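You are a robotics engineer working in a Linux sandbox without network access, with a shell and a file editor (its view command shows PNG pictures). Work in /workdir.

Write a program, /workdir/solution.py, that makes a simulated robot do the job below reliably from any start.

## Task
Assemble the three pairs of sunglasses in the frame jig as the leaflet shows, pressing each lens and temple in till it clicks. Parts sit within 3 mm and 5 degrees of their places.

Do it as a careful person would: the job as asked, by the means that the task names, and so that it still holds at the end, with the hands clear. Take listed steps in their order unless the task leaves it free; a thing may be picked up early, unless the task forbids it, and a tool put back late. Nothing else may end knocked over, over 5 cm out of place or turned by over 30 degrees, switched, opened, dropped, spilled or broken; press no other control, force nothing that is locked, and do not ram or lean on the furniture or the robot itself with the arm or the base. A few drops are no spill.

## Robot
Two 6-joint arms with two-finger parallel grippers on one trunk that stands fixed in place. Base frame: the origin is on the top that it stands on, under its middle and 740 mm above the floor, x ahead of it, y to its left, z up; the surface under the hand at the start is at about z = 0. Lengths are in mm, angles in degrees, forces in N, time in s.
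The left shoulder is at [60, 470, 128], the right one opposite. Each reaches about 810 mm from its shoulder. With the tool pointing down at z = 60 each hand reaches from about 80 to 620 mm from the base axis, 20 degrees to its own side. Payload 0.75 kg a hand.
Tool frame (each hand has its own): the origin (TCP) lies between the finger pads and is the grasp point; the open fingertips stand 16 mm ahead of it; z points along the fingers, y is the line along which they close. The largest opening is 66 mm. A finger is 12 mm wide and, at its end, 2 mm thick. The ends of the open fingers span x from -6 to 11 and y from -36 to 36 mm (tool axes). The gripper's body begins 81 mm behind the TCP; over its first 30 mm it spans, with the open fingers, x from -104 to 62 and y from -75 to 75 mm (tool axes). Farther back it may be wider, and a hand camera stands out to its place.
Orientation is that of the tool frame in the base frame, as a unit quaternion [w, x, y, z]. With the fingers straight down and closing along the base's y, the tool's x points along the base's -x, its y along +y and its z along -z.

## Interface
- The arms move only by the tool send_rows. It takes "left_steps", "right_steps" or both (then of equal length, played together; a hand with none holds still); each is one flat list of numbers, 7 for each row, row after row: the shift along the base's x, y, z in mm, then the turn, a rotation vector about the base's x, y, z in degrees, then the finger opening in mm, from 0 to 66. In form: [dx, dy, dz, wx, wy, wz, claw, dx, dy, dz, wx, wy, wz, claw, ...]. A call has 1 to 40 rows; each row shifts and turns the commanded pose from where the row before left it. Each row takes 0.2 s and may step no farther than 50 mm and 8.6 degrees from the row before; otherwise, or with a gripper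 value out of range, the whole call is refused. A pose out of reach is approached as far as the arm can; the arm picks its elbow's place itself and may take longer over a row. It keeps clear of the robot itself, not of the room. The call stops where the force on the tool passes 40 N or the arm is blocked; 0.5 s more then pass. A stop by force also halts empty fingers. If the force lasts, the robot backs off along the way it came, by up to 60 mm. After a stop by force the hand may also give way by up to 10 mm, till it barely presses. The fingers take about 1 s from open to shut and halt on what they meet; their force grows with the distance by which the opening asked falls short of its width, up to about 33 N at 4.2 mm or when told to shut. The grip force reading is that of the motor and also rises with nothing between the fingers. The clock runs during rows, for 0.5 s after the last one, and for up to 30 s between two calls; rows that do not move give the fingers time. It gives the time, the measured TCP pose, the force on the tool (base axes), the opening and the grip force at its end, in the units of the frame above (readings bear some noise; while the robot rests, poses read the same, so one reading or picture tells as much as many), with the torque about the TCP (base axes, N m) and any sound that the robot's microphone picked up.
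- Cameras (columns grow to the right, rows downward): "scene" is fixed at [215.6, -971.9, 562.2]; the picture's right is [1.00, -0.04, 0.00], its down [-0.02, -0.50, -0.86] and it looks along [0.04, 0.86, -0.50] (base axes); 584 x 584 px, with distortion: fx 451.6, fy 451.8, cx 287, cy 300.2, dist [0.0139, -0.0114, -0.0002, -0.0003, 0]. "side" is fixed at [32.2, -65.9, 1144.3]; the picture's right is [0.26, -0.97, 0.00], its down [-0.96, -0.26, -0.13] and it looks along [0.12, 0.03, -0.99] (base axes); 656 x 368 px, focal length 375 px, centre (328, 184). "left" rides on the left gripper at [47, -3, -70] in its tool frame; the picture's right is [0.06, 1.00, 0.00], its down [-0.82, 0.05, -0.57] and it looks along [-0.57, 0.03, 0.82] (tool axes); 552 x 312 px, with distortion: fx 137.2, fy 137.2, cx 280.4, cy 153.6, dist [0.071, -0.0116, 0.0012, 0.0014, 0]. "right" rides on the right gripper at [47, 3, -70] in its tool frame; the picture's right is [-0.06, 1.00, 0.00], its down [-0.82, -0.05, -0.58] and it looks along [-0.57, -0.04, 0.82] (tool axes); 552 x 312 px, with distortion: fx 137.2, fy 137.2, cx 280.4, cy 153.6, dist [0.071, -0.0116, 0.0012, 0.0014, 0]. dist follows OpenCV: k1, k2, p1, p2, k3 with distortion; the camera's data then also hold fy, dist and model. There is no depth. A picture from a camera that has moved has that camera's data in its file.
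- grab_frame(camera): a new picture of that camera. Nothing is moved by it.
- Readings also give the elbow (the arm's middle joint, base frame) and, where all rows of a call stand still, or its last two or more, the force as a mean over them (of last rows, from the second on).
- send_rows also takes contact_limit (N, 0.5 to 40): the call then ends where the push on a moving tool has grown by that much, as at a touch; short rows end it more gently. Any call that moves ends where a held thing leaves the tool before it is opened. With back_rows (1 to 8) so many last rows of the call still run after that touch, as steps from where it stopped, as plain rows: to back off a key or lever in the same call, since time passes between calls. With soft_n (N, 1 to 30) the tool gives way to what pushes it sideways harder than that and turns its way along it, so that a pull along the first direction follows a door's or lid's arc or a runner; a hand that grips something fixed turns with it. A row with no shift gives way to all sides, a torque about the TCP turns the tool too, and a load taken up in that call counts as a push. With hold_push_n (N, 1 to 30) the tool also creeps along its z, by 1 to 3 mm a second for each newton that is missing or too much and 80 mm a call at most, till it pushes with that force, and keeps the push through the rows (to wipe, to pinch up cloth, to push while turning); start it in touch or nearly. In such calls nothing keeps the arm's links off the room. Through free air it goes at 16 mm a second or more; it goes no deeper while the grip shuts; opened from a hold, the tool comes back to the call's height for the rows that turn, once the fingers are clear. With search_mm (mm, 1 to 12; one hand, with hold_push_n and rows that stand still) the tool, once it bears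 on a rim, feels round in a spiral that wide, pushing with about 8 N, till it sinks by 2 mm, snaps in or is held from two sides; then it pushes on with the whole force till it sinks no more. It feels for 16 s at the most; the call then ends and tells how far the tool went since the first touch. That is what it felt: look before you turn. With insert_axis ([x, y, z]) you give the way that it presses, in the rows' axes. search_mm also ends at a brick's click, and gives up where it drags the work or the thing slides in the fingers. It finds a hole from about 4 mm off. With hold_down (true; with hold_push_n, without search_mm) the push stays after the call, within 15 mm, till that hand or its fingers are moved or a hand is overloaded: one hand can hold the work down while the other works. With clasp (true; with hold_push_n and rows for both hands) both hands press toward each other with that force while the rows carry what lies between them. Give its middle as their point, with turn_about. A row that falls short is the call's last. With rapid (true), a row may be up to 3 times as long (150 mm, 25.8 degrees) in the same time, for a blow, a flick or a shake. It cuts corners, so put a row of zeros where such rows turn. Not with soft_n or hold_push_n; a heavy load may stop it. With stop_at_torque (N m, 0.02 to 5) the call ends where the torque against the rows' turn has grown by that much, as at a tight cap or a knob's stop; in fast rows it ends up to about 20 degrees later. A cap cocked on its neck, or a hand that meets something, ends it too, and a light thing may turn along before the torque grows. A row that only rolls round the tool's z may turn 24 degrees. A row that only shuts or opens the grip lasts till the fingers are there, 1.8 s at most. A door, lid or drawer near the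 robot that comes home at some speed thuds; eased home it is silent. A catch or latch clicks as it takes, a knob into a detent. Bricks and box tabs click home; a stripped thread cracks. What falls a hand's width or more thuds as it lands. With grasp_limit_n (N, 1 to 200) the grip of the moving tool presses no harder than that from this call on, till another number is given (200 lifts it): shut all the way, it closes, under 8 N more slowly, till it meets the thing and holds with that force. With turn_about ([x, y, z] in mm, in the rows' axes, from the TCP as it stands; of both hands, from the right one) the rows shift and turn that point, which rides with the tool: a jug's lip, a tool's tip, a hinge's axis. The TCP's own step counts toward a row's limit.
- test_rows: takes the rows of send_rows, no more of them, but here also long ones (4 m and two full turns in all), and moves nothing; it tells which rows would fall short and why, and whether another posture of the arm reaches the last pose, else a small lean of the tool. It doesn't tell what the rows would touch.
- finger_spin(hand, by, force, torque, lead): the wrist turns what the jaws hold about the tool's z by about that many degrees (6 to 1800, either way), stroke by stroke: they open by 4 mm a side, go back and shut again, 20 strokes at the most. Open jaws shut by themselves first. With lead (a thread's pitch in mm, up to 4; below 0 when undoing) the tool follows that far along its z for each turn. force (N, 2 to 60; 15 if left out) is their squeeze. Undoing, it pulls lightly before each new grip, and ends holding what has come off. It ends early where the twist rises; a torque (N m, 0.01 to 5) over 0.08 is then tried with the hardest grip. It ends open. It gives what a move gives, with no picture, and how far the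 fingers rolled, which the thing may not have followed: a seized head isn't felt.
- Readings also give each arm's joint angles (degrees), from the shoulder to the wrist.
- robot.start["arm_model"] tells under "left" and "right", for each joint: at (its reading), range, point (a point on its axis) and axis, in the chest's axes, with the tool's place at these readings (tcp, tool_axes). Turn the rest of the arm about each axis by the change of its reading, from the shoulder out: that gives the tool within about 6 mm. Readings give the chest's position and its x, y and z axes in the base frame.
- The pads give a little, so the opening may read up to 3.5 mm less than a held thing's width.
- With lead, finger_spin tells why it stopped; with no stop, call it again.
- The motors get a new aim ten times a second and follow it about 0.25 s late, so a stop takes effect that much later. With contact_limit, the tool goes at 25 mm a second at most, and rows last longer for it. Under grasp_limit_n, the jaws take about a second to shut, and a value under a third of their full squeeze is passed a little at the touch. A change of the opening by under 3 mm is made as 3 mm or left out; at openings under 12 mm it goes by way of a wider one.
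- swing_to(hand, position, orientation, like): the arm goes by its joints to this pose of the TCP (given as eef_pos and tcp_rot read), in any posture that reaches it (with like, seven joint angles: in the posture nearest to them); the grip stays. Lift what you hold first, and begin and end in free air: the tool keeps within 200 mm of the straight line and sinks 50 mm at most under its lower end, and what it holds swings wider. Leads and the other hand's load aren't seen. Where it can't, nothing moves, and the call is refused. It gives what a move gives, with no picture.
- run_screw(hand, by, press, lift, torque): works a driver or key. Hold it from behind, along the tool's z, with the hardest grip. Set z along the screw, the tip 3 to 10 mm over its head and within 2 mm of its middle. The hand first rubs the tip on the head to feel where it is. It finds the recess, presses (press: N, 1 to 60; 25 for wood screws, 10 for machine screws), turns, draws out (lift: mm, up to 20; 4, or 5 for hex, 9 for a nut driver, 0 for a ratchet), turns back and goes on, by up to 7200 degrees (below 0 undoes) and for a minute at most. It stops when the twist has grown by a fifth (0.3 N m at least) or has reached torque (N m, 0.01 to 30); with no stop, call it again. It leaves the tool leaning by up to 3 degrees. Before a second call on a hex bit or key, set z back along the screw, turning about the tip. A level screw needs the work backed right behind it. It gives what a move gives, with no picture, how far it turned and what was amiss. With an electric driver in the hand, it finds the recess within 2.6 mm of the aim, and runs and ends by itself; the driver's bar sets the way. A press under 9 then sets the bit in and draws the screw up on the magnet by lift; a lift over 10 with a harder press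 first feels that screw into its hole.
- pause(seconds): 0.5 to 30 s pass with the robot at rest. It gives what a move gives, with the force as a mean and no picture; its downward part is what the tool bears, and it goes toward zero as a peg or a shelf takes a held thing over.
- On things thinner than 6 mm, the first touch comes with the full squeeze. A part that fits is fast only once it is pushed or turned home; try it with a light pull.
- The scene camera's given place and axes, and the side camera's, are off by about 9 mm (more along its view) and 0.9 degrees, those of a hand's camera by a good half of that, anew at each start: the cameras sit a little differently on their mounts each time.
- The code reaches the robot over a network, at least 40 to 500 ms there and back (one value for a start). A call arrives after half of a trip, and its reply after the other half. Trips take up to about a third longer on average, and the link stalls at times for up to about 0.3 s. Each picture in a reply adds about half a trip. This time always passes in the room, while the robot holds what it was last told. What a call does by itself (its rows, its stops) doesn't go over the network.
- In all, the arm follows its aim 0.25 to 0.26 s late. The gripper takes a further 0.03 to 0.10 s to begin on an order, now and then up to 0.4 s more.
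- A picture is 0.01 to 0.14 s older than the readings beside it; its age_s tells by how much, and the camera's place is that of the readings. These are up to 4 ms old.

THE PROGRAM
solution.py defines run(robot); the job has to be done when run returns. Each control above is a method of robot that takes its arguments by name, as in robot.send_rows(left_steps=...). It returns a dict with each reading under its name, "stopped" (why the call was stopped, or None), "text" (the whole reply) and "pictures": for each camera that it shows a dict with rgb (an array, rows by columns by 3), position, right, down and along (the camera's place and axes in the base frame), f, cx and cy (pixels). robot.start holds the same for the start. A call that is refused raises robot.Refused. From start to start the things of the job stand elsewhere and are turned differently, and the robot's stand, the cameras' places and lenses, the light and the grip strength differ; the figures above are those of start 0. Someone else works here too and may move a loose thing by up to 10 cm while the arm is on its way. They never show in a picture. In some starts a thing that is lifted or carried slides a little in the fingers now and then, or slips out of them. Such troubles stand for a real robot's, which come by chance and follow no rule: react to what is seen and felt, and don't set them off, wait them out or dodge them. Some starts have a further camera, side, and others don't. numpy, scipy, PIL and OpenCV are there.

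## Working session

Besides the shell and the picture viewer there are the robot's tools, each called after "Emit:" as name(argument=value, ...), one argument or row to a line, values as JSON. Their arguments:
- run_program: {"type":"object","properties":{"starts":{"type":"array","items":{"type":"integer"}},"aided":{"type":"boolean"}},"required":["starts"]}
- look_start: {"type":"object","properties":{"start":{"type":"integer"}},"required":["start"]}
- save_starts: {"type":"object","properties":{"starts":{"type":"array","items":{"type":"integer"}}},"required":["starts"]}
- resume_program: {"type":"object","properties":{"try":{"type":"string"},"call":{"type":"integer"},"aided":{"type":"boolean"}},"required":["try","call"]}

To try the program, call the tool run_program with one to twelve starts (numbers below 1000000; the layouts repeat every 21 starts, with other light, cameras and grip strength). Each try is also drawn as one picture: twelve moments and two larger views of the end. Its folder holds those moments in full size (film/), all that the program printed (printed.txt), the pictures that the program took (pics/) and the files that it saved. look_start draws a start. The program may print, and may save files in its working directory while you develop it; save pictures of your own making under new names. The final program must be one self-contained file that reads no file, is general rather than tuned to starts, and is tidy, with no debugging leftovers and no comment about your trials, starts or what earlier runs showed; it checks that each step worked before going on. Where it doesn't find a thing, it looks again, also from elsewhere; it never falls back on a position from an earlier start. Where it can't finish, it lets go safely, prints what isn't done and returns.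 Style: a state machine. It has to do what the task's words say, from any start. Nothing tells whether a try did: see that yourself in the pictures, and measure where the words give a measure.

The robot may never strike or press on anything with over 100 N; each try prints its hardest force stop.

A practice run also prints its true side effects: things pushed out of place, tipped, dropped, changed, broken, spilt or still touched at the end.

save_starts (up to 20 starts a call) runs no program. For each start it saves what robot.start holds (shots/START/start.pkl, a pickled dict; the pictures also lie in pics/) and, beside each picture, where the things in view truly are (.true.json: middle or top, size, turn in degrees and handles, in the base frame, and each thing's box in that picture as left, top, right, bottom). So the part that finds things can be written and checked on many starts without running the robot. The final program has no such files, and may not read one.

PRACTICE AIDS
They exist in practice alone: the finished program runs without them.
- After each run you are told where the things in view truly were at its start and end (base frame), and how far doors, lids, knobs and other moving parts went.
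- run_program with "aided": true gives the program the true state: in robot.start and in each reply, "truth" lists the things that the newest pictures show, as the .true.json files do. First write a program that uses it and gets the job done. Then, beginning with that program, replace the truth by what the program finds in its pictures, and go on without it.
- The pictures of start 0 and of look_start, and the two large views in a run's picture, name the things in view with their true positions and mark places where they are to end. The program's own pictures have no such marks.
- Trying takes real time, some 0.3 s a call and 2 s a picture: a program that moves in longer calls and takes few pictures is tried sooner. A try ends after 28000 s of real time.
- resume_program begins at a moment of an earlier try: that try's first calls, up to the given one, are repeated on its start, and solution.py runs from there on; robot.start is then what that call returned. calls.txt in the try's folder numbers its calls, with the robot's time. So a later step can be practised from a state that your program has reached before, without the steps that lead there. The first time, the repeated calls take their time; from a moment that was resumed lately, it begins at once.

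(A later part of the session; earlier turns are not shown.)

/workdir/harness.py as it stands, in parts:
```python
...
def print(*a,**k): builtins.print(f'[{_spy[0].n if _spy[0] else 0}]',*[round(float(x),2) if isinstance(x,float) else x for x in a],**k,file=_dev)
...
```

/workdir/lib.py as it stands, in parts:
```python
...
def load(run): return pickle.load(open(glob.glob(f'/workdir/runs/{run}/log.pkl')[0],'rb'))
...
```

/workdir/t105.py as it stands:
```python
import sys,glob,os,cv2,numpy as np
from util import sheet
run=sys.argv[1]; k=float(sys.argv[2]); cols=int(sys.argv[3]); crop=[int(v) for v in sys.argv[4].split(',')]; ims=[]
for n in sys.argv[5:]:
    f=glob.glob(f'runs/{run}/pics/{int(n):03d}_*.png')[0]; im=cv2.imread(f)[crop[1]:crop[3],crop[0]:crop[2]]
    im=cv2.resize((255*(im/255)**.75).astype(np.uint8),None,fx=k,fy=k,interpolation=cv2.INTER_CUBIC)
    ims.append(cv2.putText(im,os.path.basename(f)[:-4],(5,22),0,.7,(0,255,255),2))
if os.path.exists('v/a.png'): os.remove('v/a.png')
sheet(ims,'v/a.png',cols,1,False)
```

View /workdir/v/a.png

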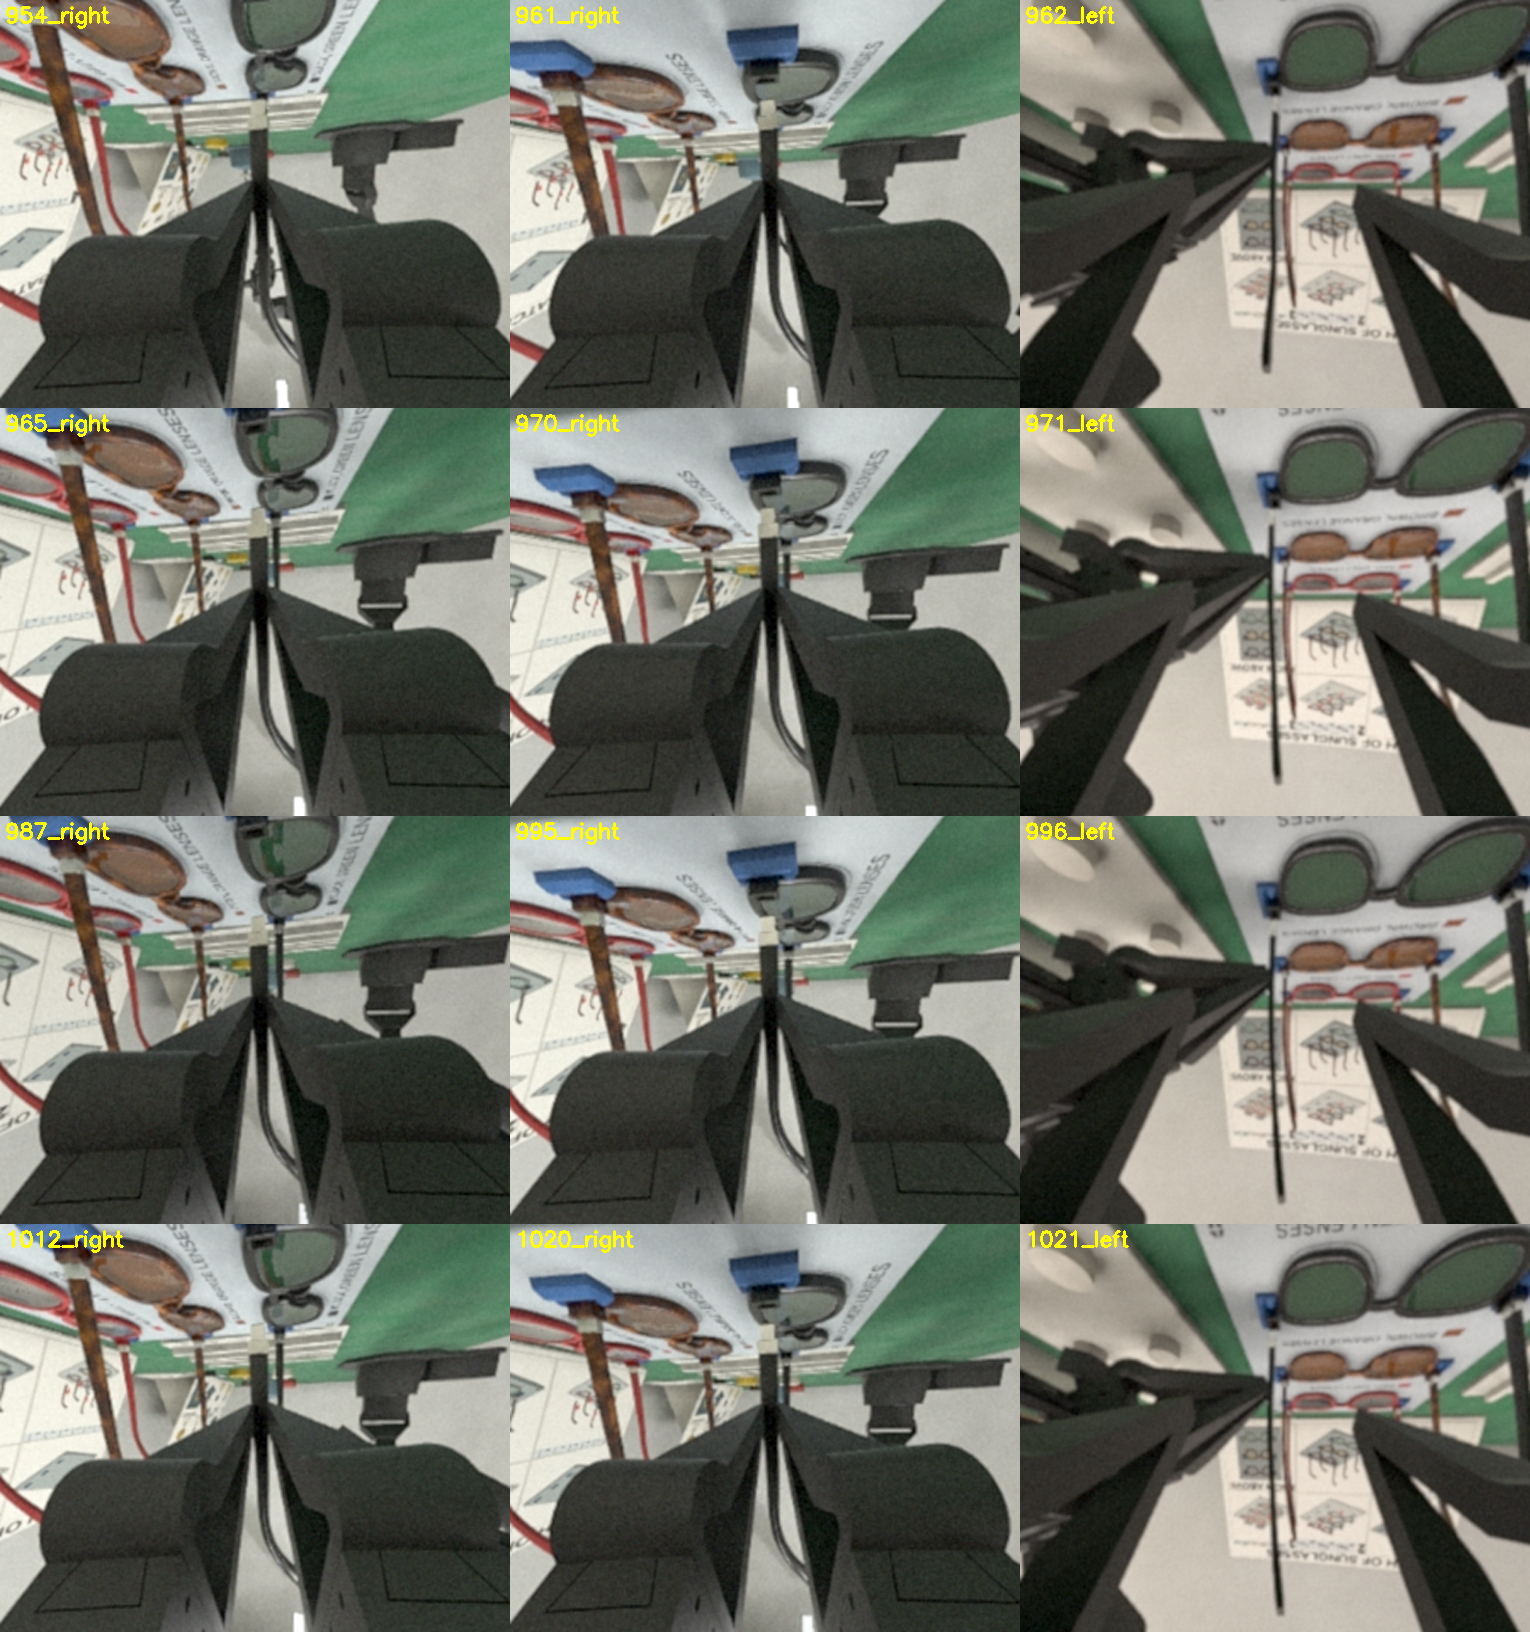

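```bash
cd /workdir; cat > t104.py <<'E'
import sys,glob,json,os,numpy as np
run,a,b=sys.argv[1],int(sys.argv[2]),int(sys.argv[3])
C=[l.split() for l in open(f'runs/{run}/calls.txt') if l.split()[0].isdigit()]
G=[(int(c[0]),float(c[1])) for c in C if c[3]=='grab_frame']
F=[f for f in sorted(glob.glob(f'runs/{run}/pics/*.json'),key=lambda f:int(os.path.basename(f).split('_')[0])) if int(os.path.basename(f).split('_')[0])>0]
print(len(G),len(F))
for f,g in zip(F,G):
    n=int(os.path.basename(f).split('_')[0])
    if a<=n<=b:
        j=json.load(open(f)); print(os.path.basename(f)[:-5],g,j['position'],np.round(j['along'],1).tolist())
E
python t104.py 067_start318 950 1085;  sed -n 875,975p runs/067_start318/calls.txt | awk '{printf "%s:%s%s ", $1,$2,substr($4,1,2)}'; python t105.py 067_start318 1.2 3 0,0,552,312 1047 1049 1051 1053 1055 1057 1059 1062 1064 1068 1074 1076
```

```text
347 347
951_right (893, 1505.7) [444.8, -409.1, 132.0] [-0.2, -0.1, -1.0]
954_right (895, 1513.8) [276.6, -143.1, 79.1] [0.0, 1.0, 0.2]
961_right (902, 1525.5) [277.0, -142.8, 53.7] [0.0, 1.0, 0.2]
962_left (903, 1525.7) [152.7, -25.4, 132.1] [1.0, -0.1, -0.2]
965_right (906, 1529.2) [266.5, -143.8, 75.3] [0.1, 1.0, 0.2]
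970_right (911, 1534.1) [267.3, -143.9, 55.7] [0.1, 1.0, 0.2]
971_left (912, 1534.3) [152.3, -25.4, 130.7] [1.0, -0.1, -0.2]
987_right (928, 1551.6) [263.9, -143.0, 75.4] [0.2, 1.0, 0.2]
995_right (936, 1560.8) [263.8, -142.9, 55.8] [0.1, 1.0, 0.2]
996_left (937, 1561.0) [152.5, -26.1, 128.8] [1.0, -0.1, -0.2]
1012_right (953, 1578.3) [269.1, -144.1, 75.6] [0.1, 1.0, 0.2]
1020_right (961, 1586.4) [266.6, -143.2, 54.6] [0.1, 1.0, 0.2]
1021_left (962, 1586.6) [152.4, -26.2, 127.3] [1.0, -0.1, -0.2]
1047_right (987, 1623.0) [295.5, -44.4, 118.4] [-0.5, 0.2, -0.8]
1049_right (989, 1630.3) [215.1, -18.2, 90.8] [0.9, -0.2, -0.3]
1051_right (991, 1632.4) [198.4, -59.9, 71.4] [1.0, 0.3, -0.0]
1053_right (993, 1633.9) [216.0, -56.7, 88.5] [0.9, 0.3, -0.3]
1055_right (995, 1641.8) [149.1, -8.0, 80.4] [0.9, 0.2, -0.3]
1057_right (997, 1648.3) [229.9, 6.8, 119.6] [-0.5, -0.1, -0.8]
1059_right (999, 1651.1) [271.9, -53.0, 76.7] [-0.6, 0.7, -0.3]
1062_right (1002, 1667.3) [151.4, 30.0, 77.8] [0.9, -0.3, -0.3]
1064_right (1004, 1677.5) [106.4, 4.6, 157.4] [0.5, 0.4, -0.8]
1068_right (1007, 1689.0) [173.2, 62.0, 85.8] [-0.7, -0.6, -0.3]
1074_right (1013, 1699.4) [135.3, -79.6, 69.0] [-0.2, 1.0, -0.1]
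1076_right (1015, 1705.1) [172.5, 61.6, 88.1] [-0.7, -0.6, -0.3]
1079_right (1018, 1717.4) [108.3, 4.2, 156.5] [0.5, 0.4, -0.8]
1081_right (1020, 1721.7) [127.4, -36.4, 152.6] [0.0, -0.2, -1.0]
1083_right (1022, 1732.1) [229.9, -74.4, 269.5] [0.4, 0.4, -0.8]
1085_right (1024, 1734.2) [424.2, -116.7, 261.5] [0.5, 0.5, -0.7]
875:1472.8se 876:1474.1se 877:1475.3se 878:1476.2se 879:1477.8se 880:1480.0se 881:1485.4se 882:1486.2sw 883:1493.3se 884:1493.5gr 885:1495.5se 886:1496.5se 887:1497.6se 888:1498.7se 889:1499.7se 890:1500.7se 891:1503.8se 892:1505.6se 893:1505.7gr 894:1513.7se 895:1513.8gr 896:1519.5se 897:1521.3se 898:1522.3se 899:1523.4se 900:1524.4se 901:1525.4se 902:1525.5gr 903:1525.7gr 904:1527.5se 905:1529.1se 906:1529.2gr 907:1530.9se 908:1531.9se 909:1533.0se 910:1534.0se 911:1534.1gr 912:1534.3gr 913:1535.5se 914:1536.5se 915:1537.5se 916:1538.6se 917:1539.6se 918:1540.6se 919:1541.7se 920:1542.7se 921:1543.7se 922:1544.7se 923:1546.0se 924:1547.2se 925:1548.0se 926:1549.7se 927:1551.5se 928:1551.6gr 929:1553.3se 930:1555.0se 931:1556.6se 932:1557.6se 933:1558.6se 934:1559.7se 935:1560.7se 936:1560.8gr 937:1561.0gr 938:1562.1se 939:1563.2se 940:1564.2se 941:1565.2se 942:1566.2se 943:1567.3se 944:1568.3se 945:1569.3se 946:1570.4se 947:1571.4se 948:1572.6se 949:1573.8se 950:1574.7se 951:1576.3se 952:1578.2se 953:1578.3gr 954:1580.0se 955:1581.1se 956:1582.1se 957:1583.1se 958:1584.2se 959:1585.2se 960:1586.3se 961:1586.4gr 962:1586.6gr 963:1587.7se 964:1588.7se 965:1589.7se 966:1590.8se 967:1591.8se 968:1592.8se 969:1594.0se 970:1595.0se 971:1596.0se 972:1597.0se 973:1598.5se 974:1599.7se 975:1600.9se 
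```

View /workdir/v/a.png

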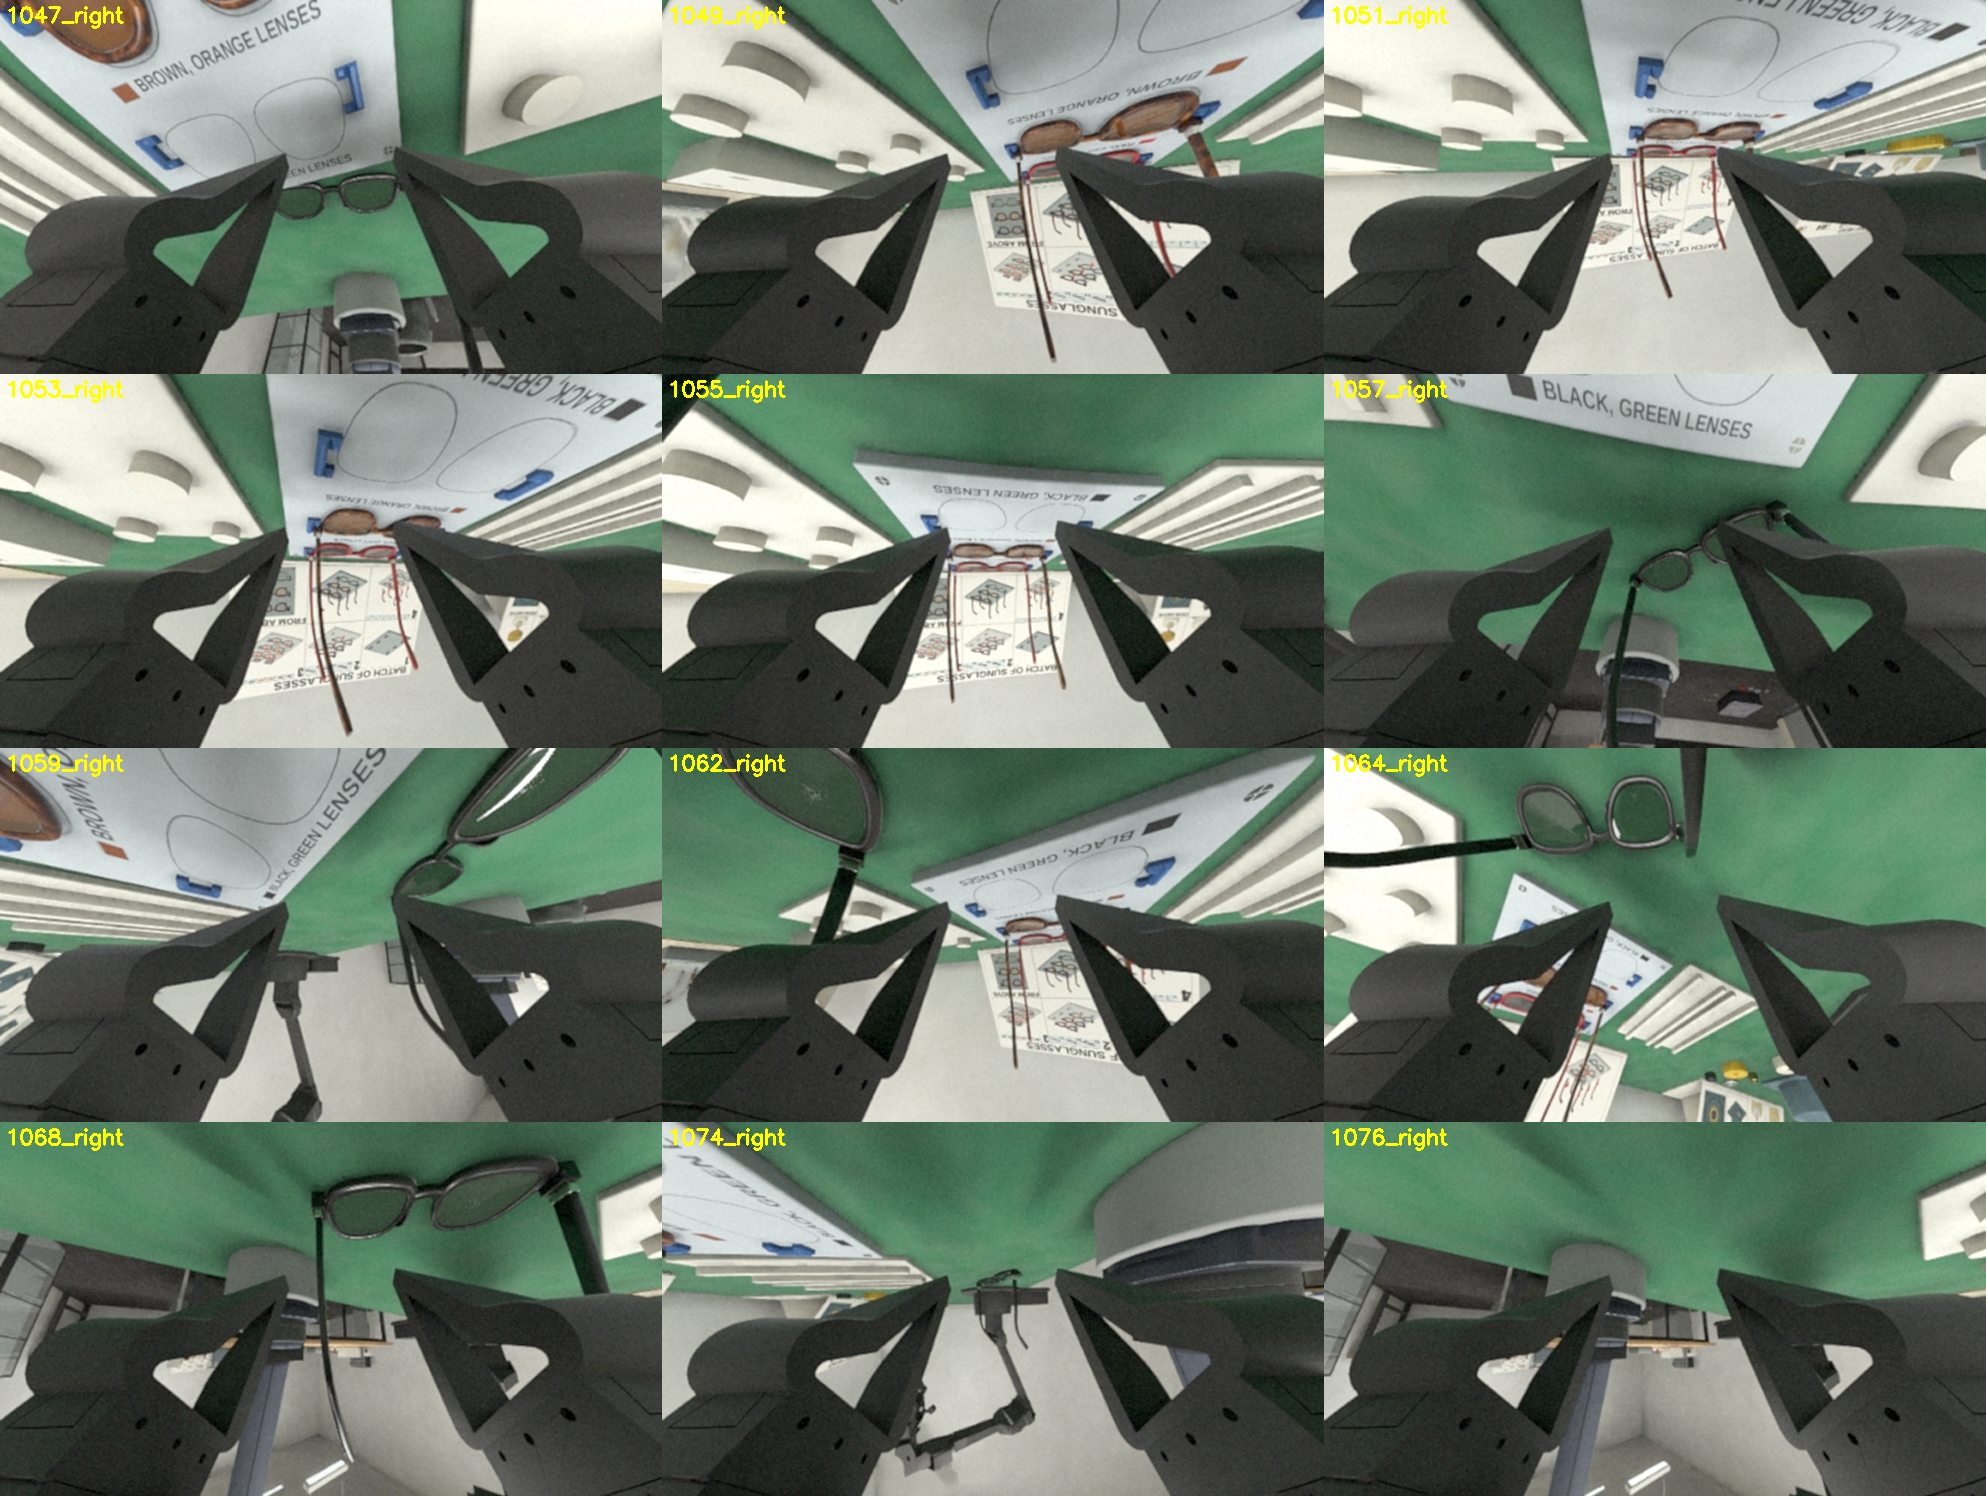

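```bash
cd /workdir; cat > probe.py <<'E'
def run(robot):
    s=robot.start
    print({k:v for k,v in s.items() if k not in ('pictures','arm_model','truth','text')})
    for c in ('right','left'):
        r=robot.grab_frame(camera=c)
        print([ (t['name'],t['centre'],t.get('tilt')) for t in r.get('truth',[]) if 'black' in t['name'] or 'green' in t['name']])
    r=robot.pause(seconds=1.0); print(r['text'][:700])
E
cp probe.py solution.py
```

```text
(no output)
```

Emit:
resume_program(
  try="067_start318",
  call=977,
  aided=true,
)

```text
start 318: the program ran to its end; ended at 1606 s after 3 calls; force stops 0; side effects: none; picture: runs/068_start318/film.png
truly, at the start (base frame, mm): black sunglass front middle [311.0, -17.0, 18.0], turned 175.0 degrees; brown sunglass front middle [328.0, 274.0, 23.0], turned -180.0 degrees; red sunglass front middle [293.0, 81.0, 24.0], turned 179.0 degrees; green left-hand lens middle [397.0, -138.0, 25.0], turned -85.0 degrees; green right-hand lens middle [404.0, -211.0, 25.0], turned -85.0 degrees; orange left-hand lens middle [246.0, -151.0, 25.0], turned -85.0 degrees; orange right-hand lens middle [253.0, -225.0, 25.0], turned -85.0 degrees; grey left-hand lens middle [322.0, -145.0, 25.0], turned -85.0 degrees; grey right-hand lens middle [328.0, -218.0, 25.0], turned -85.0 degrees; black left-hand plug-in temple middle [156.0, -301.0, 4.0], turned 64.0 degrees; black right-hand plug-in temple middle [413.0, -449.0, 3.0], turned 115.0 degrees; brown left-hand plug-in temple middle [552.0, -243.0, 4.0], turned -117.0 degrees; brown right-hand plug-in temple middle [393.0, -455.0, 12.0], turned 124.0 degrees; red left-hand plug-in temple middle [585.0, -316.0, 4.0], turned -30.0 degrees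; red right-hand plug-in temple middle [552.0, -384.0, 3.0], turned 179.0 degrees; cotton mop middle [415.0, 490.0, 9.0], turned -90.0 degrees
truly, at the end (base frame, mm): black sunglass front middle [276.0, 20.0, 18.0], turned -90.0 degrees; brown sunglass front middle [356.0, 20.0, 18.0], turned -90.0 degrees; red sunglass front middle [435.0, 20.0, 18.0], turned -90.0 degrees; green left-hand lens middle [275.0, 54.0, 15.0], turned -90.0 degrees; green right-hand lens middle [275.0, -15.0, 15.0], turned -90.0 degrees; orange left-hand lens middle [355.0, 55.0, 15.0], turned -90.0 degrees; orange right-hand lens middle [355.0, -14.0, 15.0], turned -90.0 degrees; grey left-hand lens middle [434.0, 55.0, 15.0], turned -90.0 degrees; grey right-hand lens middle [434.0, -15.0, 15.0], turned -90.0 degrees; black left-hand plug-in temple middle [271.0, 80.0, 92.0], turned -91.0 degrees; black right-hand plug-in temple middle [268.0, -38.0, 92.0], turned -90.0 degrees; brown left-hand plug-in temple middle [351.0, 81.0, 92.0], turned -90.0 degrees; brown right-hand plug-in temple middle [351.0, -39.0, 92.0], turned -93.0 degrees; red left-hand plug-in temple middle [430.0, 80.0, 92.0], turned -90.0 degrees; red right-hand plug-in temple middle [430.0, -40.0, 92.0], turned -90.0 degrees; lens rest middle [326.0, -181.0, 12.0], turned -85.0 degrees
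{'stopped': 'stopped in row 3 (right hand): the held thing left the tool; the commanded pose is now the measured one', 't': 1603.7, 'left_eef_pos': [235.4, -34.4, 109.5], 'left_tcp_rot': [0.375, 0.066, 0.924, -0.025], 'left_force': [-0.5, 1.7, 0.0], 'left_mean force': [-0.15, 0.8, 0.73], 'left_ft_torque': [-0.08, -0.03, -0.12], 'left_grip_width': 65.5, 'left_gripper_force': 0.0, 'left_joint angles': [85.6, 30.8, 0.0, 79.2, -47.5, 67.4, 95.5], 'left_elbow': [76.0, 266.0, 354.9], 'right_eef_pos': [274.4, -73.6, 34.0], 'right_tcp_rot': [0.377, -0.585, 0.642, 0.322], 'right_force': [-1.1, -0.4, 0.4], 'right_mean force': [1.03, 2.23, 3.76], 'right_ft_torque': [-0.12, -0.05, -0.08], 'right_grip_width': 0.0, 'right_gripper_force': 22.1, 'right_joint angles': [49.6, 17.7, 0.0, 132.5, 128.3, 36.9, -155.1], 'right_elbow': [155.9, -357.0, 395.9], "right joints allow a turn about the tool's z of": [330.0, -20.0], 'chest position': [0.0, 0.1, 128.1], 'chest axes': [[1.0, 0.0, 0.0], [0.0, 1.0, 0.0], [0.0, 0.0, 1.0]], 'stopped in row 3 (right hand)': 'the held thing left the tool; the commanded pose is now the measured one'}
[('black sunglass front', [276.0, 20.0, 18.0], 0), ('green left-hand lens', [275.0, 54.0, 15.0], 0), ('green right-hand lens', [275.0, -15.0, 15.0], 0), ('black left-hand plug-in temple', [271.0, 80.0, 92.0], 0), ('black right-hand plug-in temple', [268.0, -38.0, 92.0], 3)]
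[('black sunglass front', [276.0, 20.0, 18.0], 0), ('green left-hand lens', [275.0, 54.0, 15.0], 0), ('green right-hand lens', [275.0, -15.0, 15.0], 0), ('black left-hand plug-in temple', [271.0, 80.0, 92.0], 0), ('black right-hand plug-in temple', [268.0, -38.0, 92.0], 3)]
t: 1605.7
left_eef_pos: [235.4, -34.5, 109.5]
left_tcp_rot: [0.375, 0.066, 0.924, -0.025]
left_force: [-0.5, 2.4, -1.0]
left_mean force: [0.26, 2.25, -0.5]
left_ft_torque: [-0.14, -0.01, -0.08]
left_grip_width: 65.5
left_gripper_force: 0.1
left_joint angles: [85.6, 30.8, 0.0, 79.2, -47.5, 67.4, 95.5]
left_elbow: [76.0, 266.0, 354.9]
right_eef_pos: [274.4, -73.5, 34.1]
right_tcp_rot: [0.377, -0.585, 0.642, 0.322]
right_force: [-0.8, -0.3, 0.4]
right_mean force: [-0.62, -0.25, 0.13]
right_ft_torque: [-0.08, 0.05, -0.04]
right_grip_width: 0.0
right_gripper_force: 22.1
right_joint angles: [49.6, 17.7, 0.0, 132.5, 128.3, 36.9, -155.1]
right_elbow: [155.9, -357.0, 395.9]
chest position: [0.0, 0.1,
```

```bash
cd /workdir; cp final_066.py solution.py; ls runs | tail -2
```

```text
067_start320
068_start318
```

```bash
cd /workdir; ls runs/068_start318/pics; python t105.py 068_start318 2.2 2 60,0,500,312 $(ls runs/068_start318/pics | grep -E '(left|right).png' | cut -d_ -f1 | tail -2)
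```

```text
1039_right.json
1039_right.png
1040_left.json
1040_left.png
```

View /workdir/v/a.png

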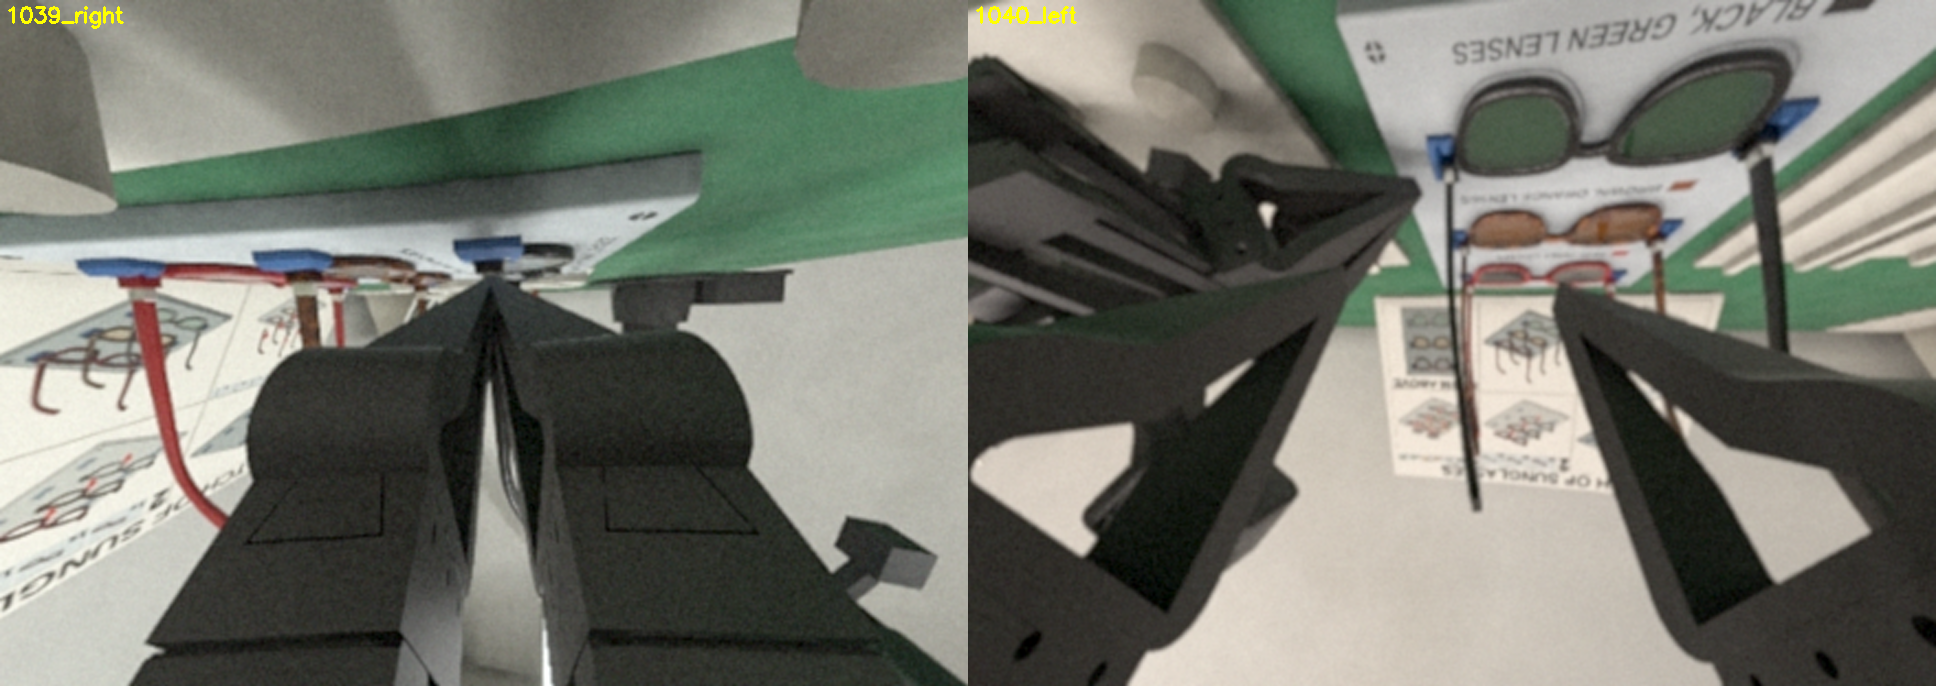

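```bash
cd /workdir; python t104.py 067_start312 0 5000 | tail -48; tail -32 runs/067_start312/calls.txt | awk '{printf "%s:%s%s ", $1,$2,substr($4,1,2)}'
```

```text
674_right (620, 1160.8) [282.7, -62.8, 71.3] [0.1, 1.0, 0.1]
675_left (621, 1161.3) [157.5, 62.1, 78.2] [1.0, -0.1, 0.2]
687_right (633, 1176.8) [282.1, -63.7, 92.3] [0.1, 1.0, 0.1]
696_right (642, 1189.1) [280.7, -64.5, 70.5] [0.1, 1.0, 0.1]
697_left (643, 1189.6) [157.8, 60.8, 77.0] [1.0, -0.1, 0.2]
721_right (666, 1226.7) [411.8, -442.2, 112.6] [0.4, 0.4, -0.8]
732_right (677, 1244.5) [413.6, -440.6, 115.1] [0.4, 0.4, -0.8]
734_right (679, 1251.0) [201.1, -214.5, 114.5] [-0.1, 0.6, -0.8]
741_right (686, 1263.6) [224.7, -187.9, 100.1] [-0.7, 0.4, -0.6]
743_right (688, 1267.0) [251.7, -121.5, 63.0] [-0.8, -0.6, -0.1]
746_right (690, 1275.7) [146.8, -181.7, 101.3] [0.8, 0.1, -0.6]
748_right (692, 1278.4) [116.1, -232.5, 64.2] [0.8, 0.6, -0.1]
750_right (694, 1284.4) [187.4, -214.6, 123.0] [0.1, 0.1, -1.0]
755_right (699, 1294.2) [186.9, -212.9, 123.8] [0.1, 0.2, -1.0]
757_right (701, 1300.4) [435.4, -194.3, 90.8] [0.1, 1.0, 0.1]
766_right (710, 1317.2) [436.1, -194.1, 69.1] [0.1, 1.0, 0.1]
767_left (711, 1317.8) [312.8, -68.5, 105.9] [1.0, -0.1, -0.0]
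770_right (714, 1321.8) [431.7, -192.0, 91.6] [0.2, 1.0, 0.1]
778_right (722, 1331.5) [432.2, -192.8, 70.3] [0.2, 1.0, 0.1]
779_left (723, 1332.1) [313.6, -68.8, 104.7] [1.0, -0.1, -0.0]
786_right (730, 1341.4) [432.4, -192.3, 91.4] [0.2, 1.0, 0.1]
795_right (738, 1352.3) [432.6, -193.2, 69.7] [0.2, 1.0, 0.1]
796_left (739, 1352.8) [313.6, -68.6, 103.1] [1.0, -0.1, -0.0]
818_right (761, 1390.4) [312.3, -508.2, 125.6] [-0.0, 0.1, -1.0]
833_right (776, 1413.0) [312.1, -508.2, 129.1] [-0.0, 0.2, -1.0]
836_right (778, 1419.9) [358.0, -193.9, 93.5] [0.1, 1.0, 0.0]
846_right (788, 1436.9) [359.6, -193.6, 70.8] [0.1, 1.0, 0.0]
847_left (789, 1437.4) [237.6, -70.5, 76.7] [1.0, -0.1, 0.2]
862_right (804, 1456.7) [361.8, -193.4, 94.4] [0.1, 1.0, 0.0]
869_right (811, 1465.1) [362.1, -193.8, 73.7] [0.1, 1.0, 0.0]
870_left (812, 1465.6) [238.1, -70.8, 74.4] [1.0, -0.1, 0.2]
881_right (823, 1480.0) [361.6, -193.6, 91.8] [0.1, 1.0, 0.0]
891_right (833, 1492.2) [361.5, -194.5, 71.3] [0.1, 1.0, 0.0]
892_left (834, 1492.7) [238.0, -70.9, 73.1] [1.0, -0.1, 0.2]
914_right (855, 1530.3) [480.2, -301.5, 129.2] [0.0, -0.1, -1.0]
924_right (865, 1545.5) [482.1, -300.8, 132.7] [0.0, -0.1, -1.0]
926_right (867, 1553.7) [277.9, -194.6, 92.2] [0.1, 1.0, 0.1]
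939_right (879, 1576.6) [274.8, -197.1, 67.2] [0.1, 1.0, 0.1]
940_left (880, 1577.1) [188.4, -26.5, 71.5] [0.8, -0.6, 0.2]
943_right (883, 1581.6) [258.8, -194.6, 91.0] [0.3, 1.0, 0.0]
949_right (889, 1588.9) [259.2, -194.6, 69.8] [0.3, 1.0, 0.0]
950_left (890, 1589.4) [188.1, -26.4, 70.2] [0.8, -0.6, 0.2]
953_right (893, 1593.3) [254.2, -193.1, 88.6] [0.3, 0.9, 0.1]
959_right (899, 1600.7) [253.7, -194.3, 67.8] [0.3, 0.9, 0.0]
960_left (900, 1601.1) [188.5, -26.4, 69.5] [0.8, -0.6, 0.2]
969_right (909, 1612.8) [252.9, -194.3, 86.7] [0.3, 0.9, 0.1]
976_right (916, 1621.4) [252.9, -193.8, 67.2] [0.3, 0.9, 0.1]
977_left (917, 1621.8) [188.5, -26.5, 68.6] [0.8, -0.6, 0.2]
910:1614.8se 911:1616.1se 912:1617.4se 913:1618.6se 914:1619.8se 915:1621.1se 916:1621.4gr 917:1621.8gr 918:1623.2se 919:1624.5se 920:1625.8se 921:1627.0se 922:1628.2se 923:1629.5se 924:1630.9se 925:1632.1se 926:1633.3se 927:1634.5se 928:1635.9se 929:1637.3se 930:1638.7se 931:1640.2se 932:1641.6se 933:1643.0se 934:1644.4se 935:1645.5se 936:1647.3se 937:1649.7se 938:1656.5se 939:1657.5sw 940:1665.0se 941:1666.0sw 
```

```bash
cd /workdir; python t105.py 067_start312 1.7 3 130,0,430,220 767 779 796 847 892 926 939 940 949 950 976 977
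```

```text
(no output)
```

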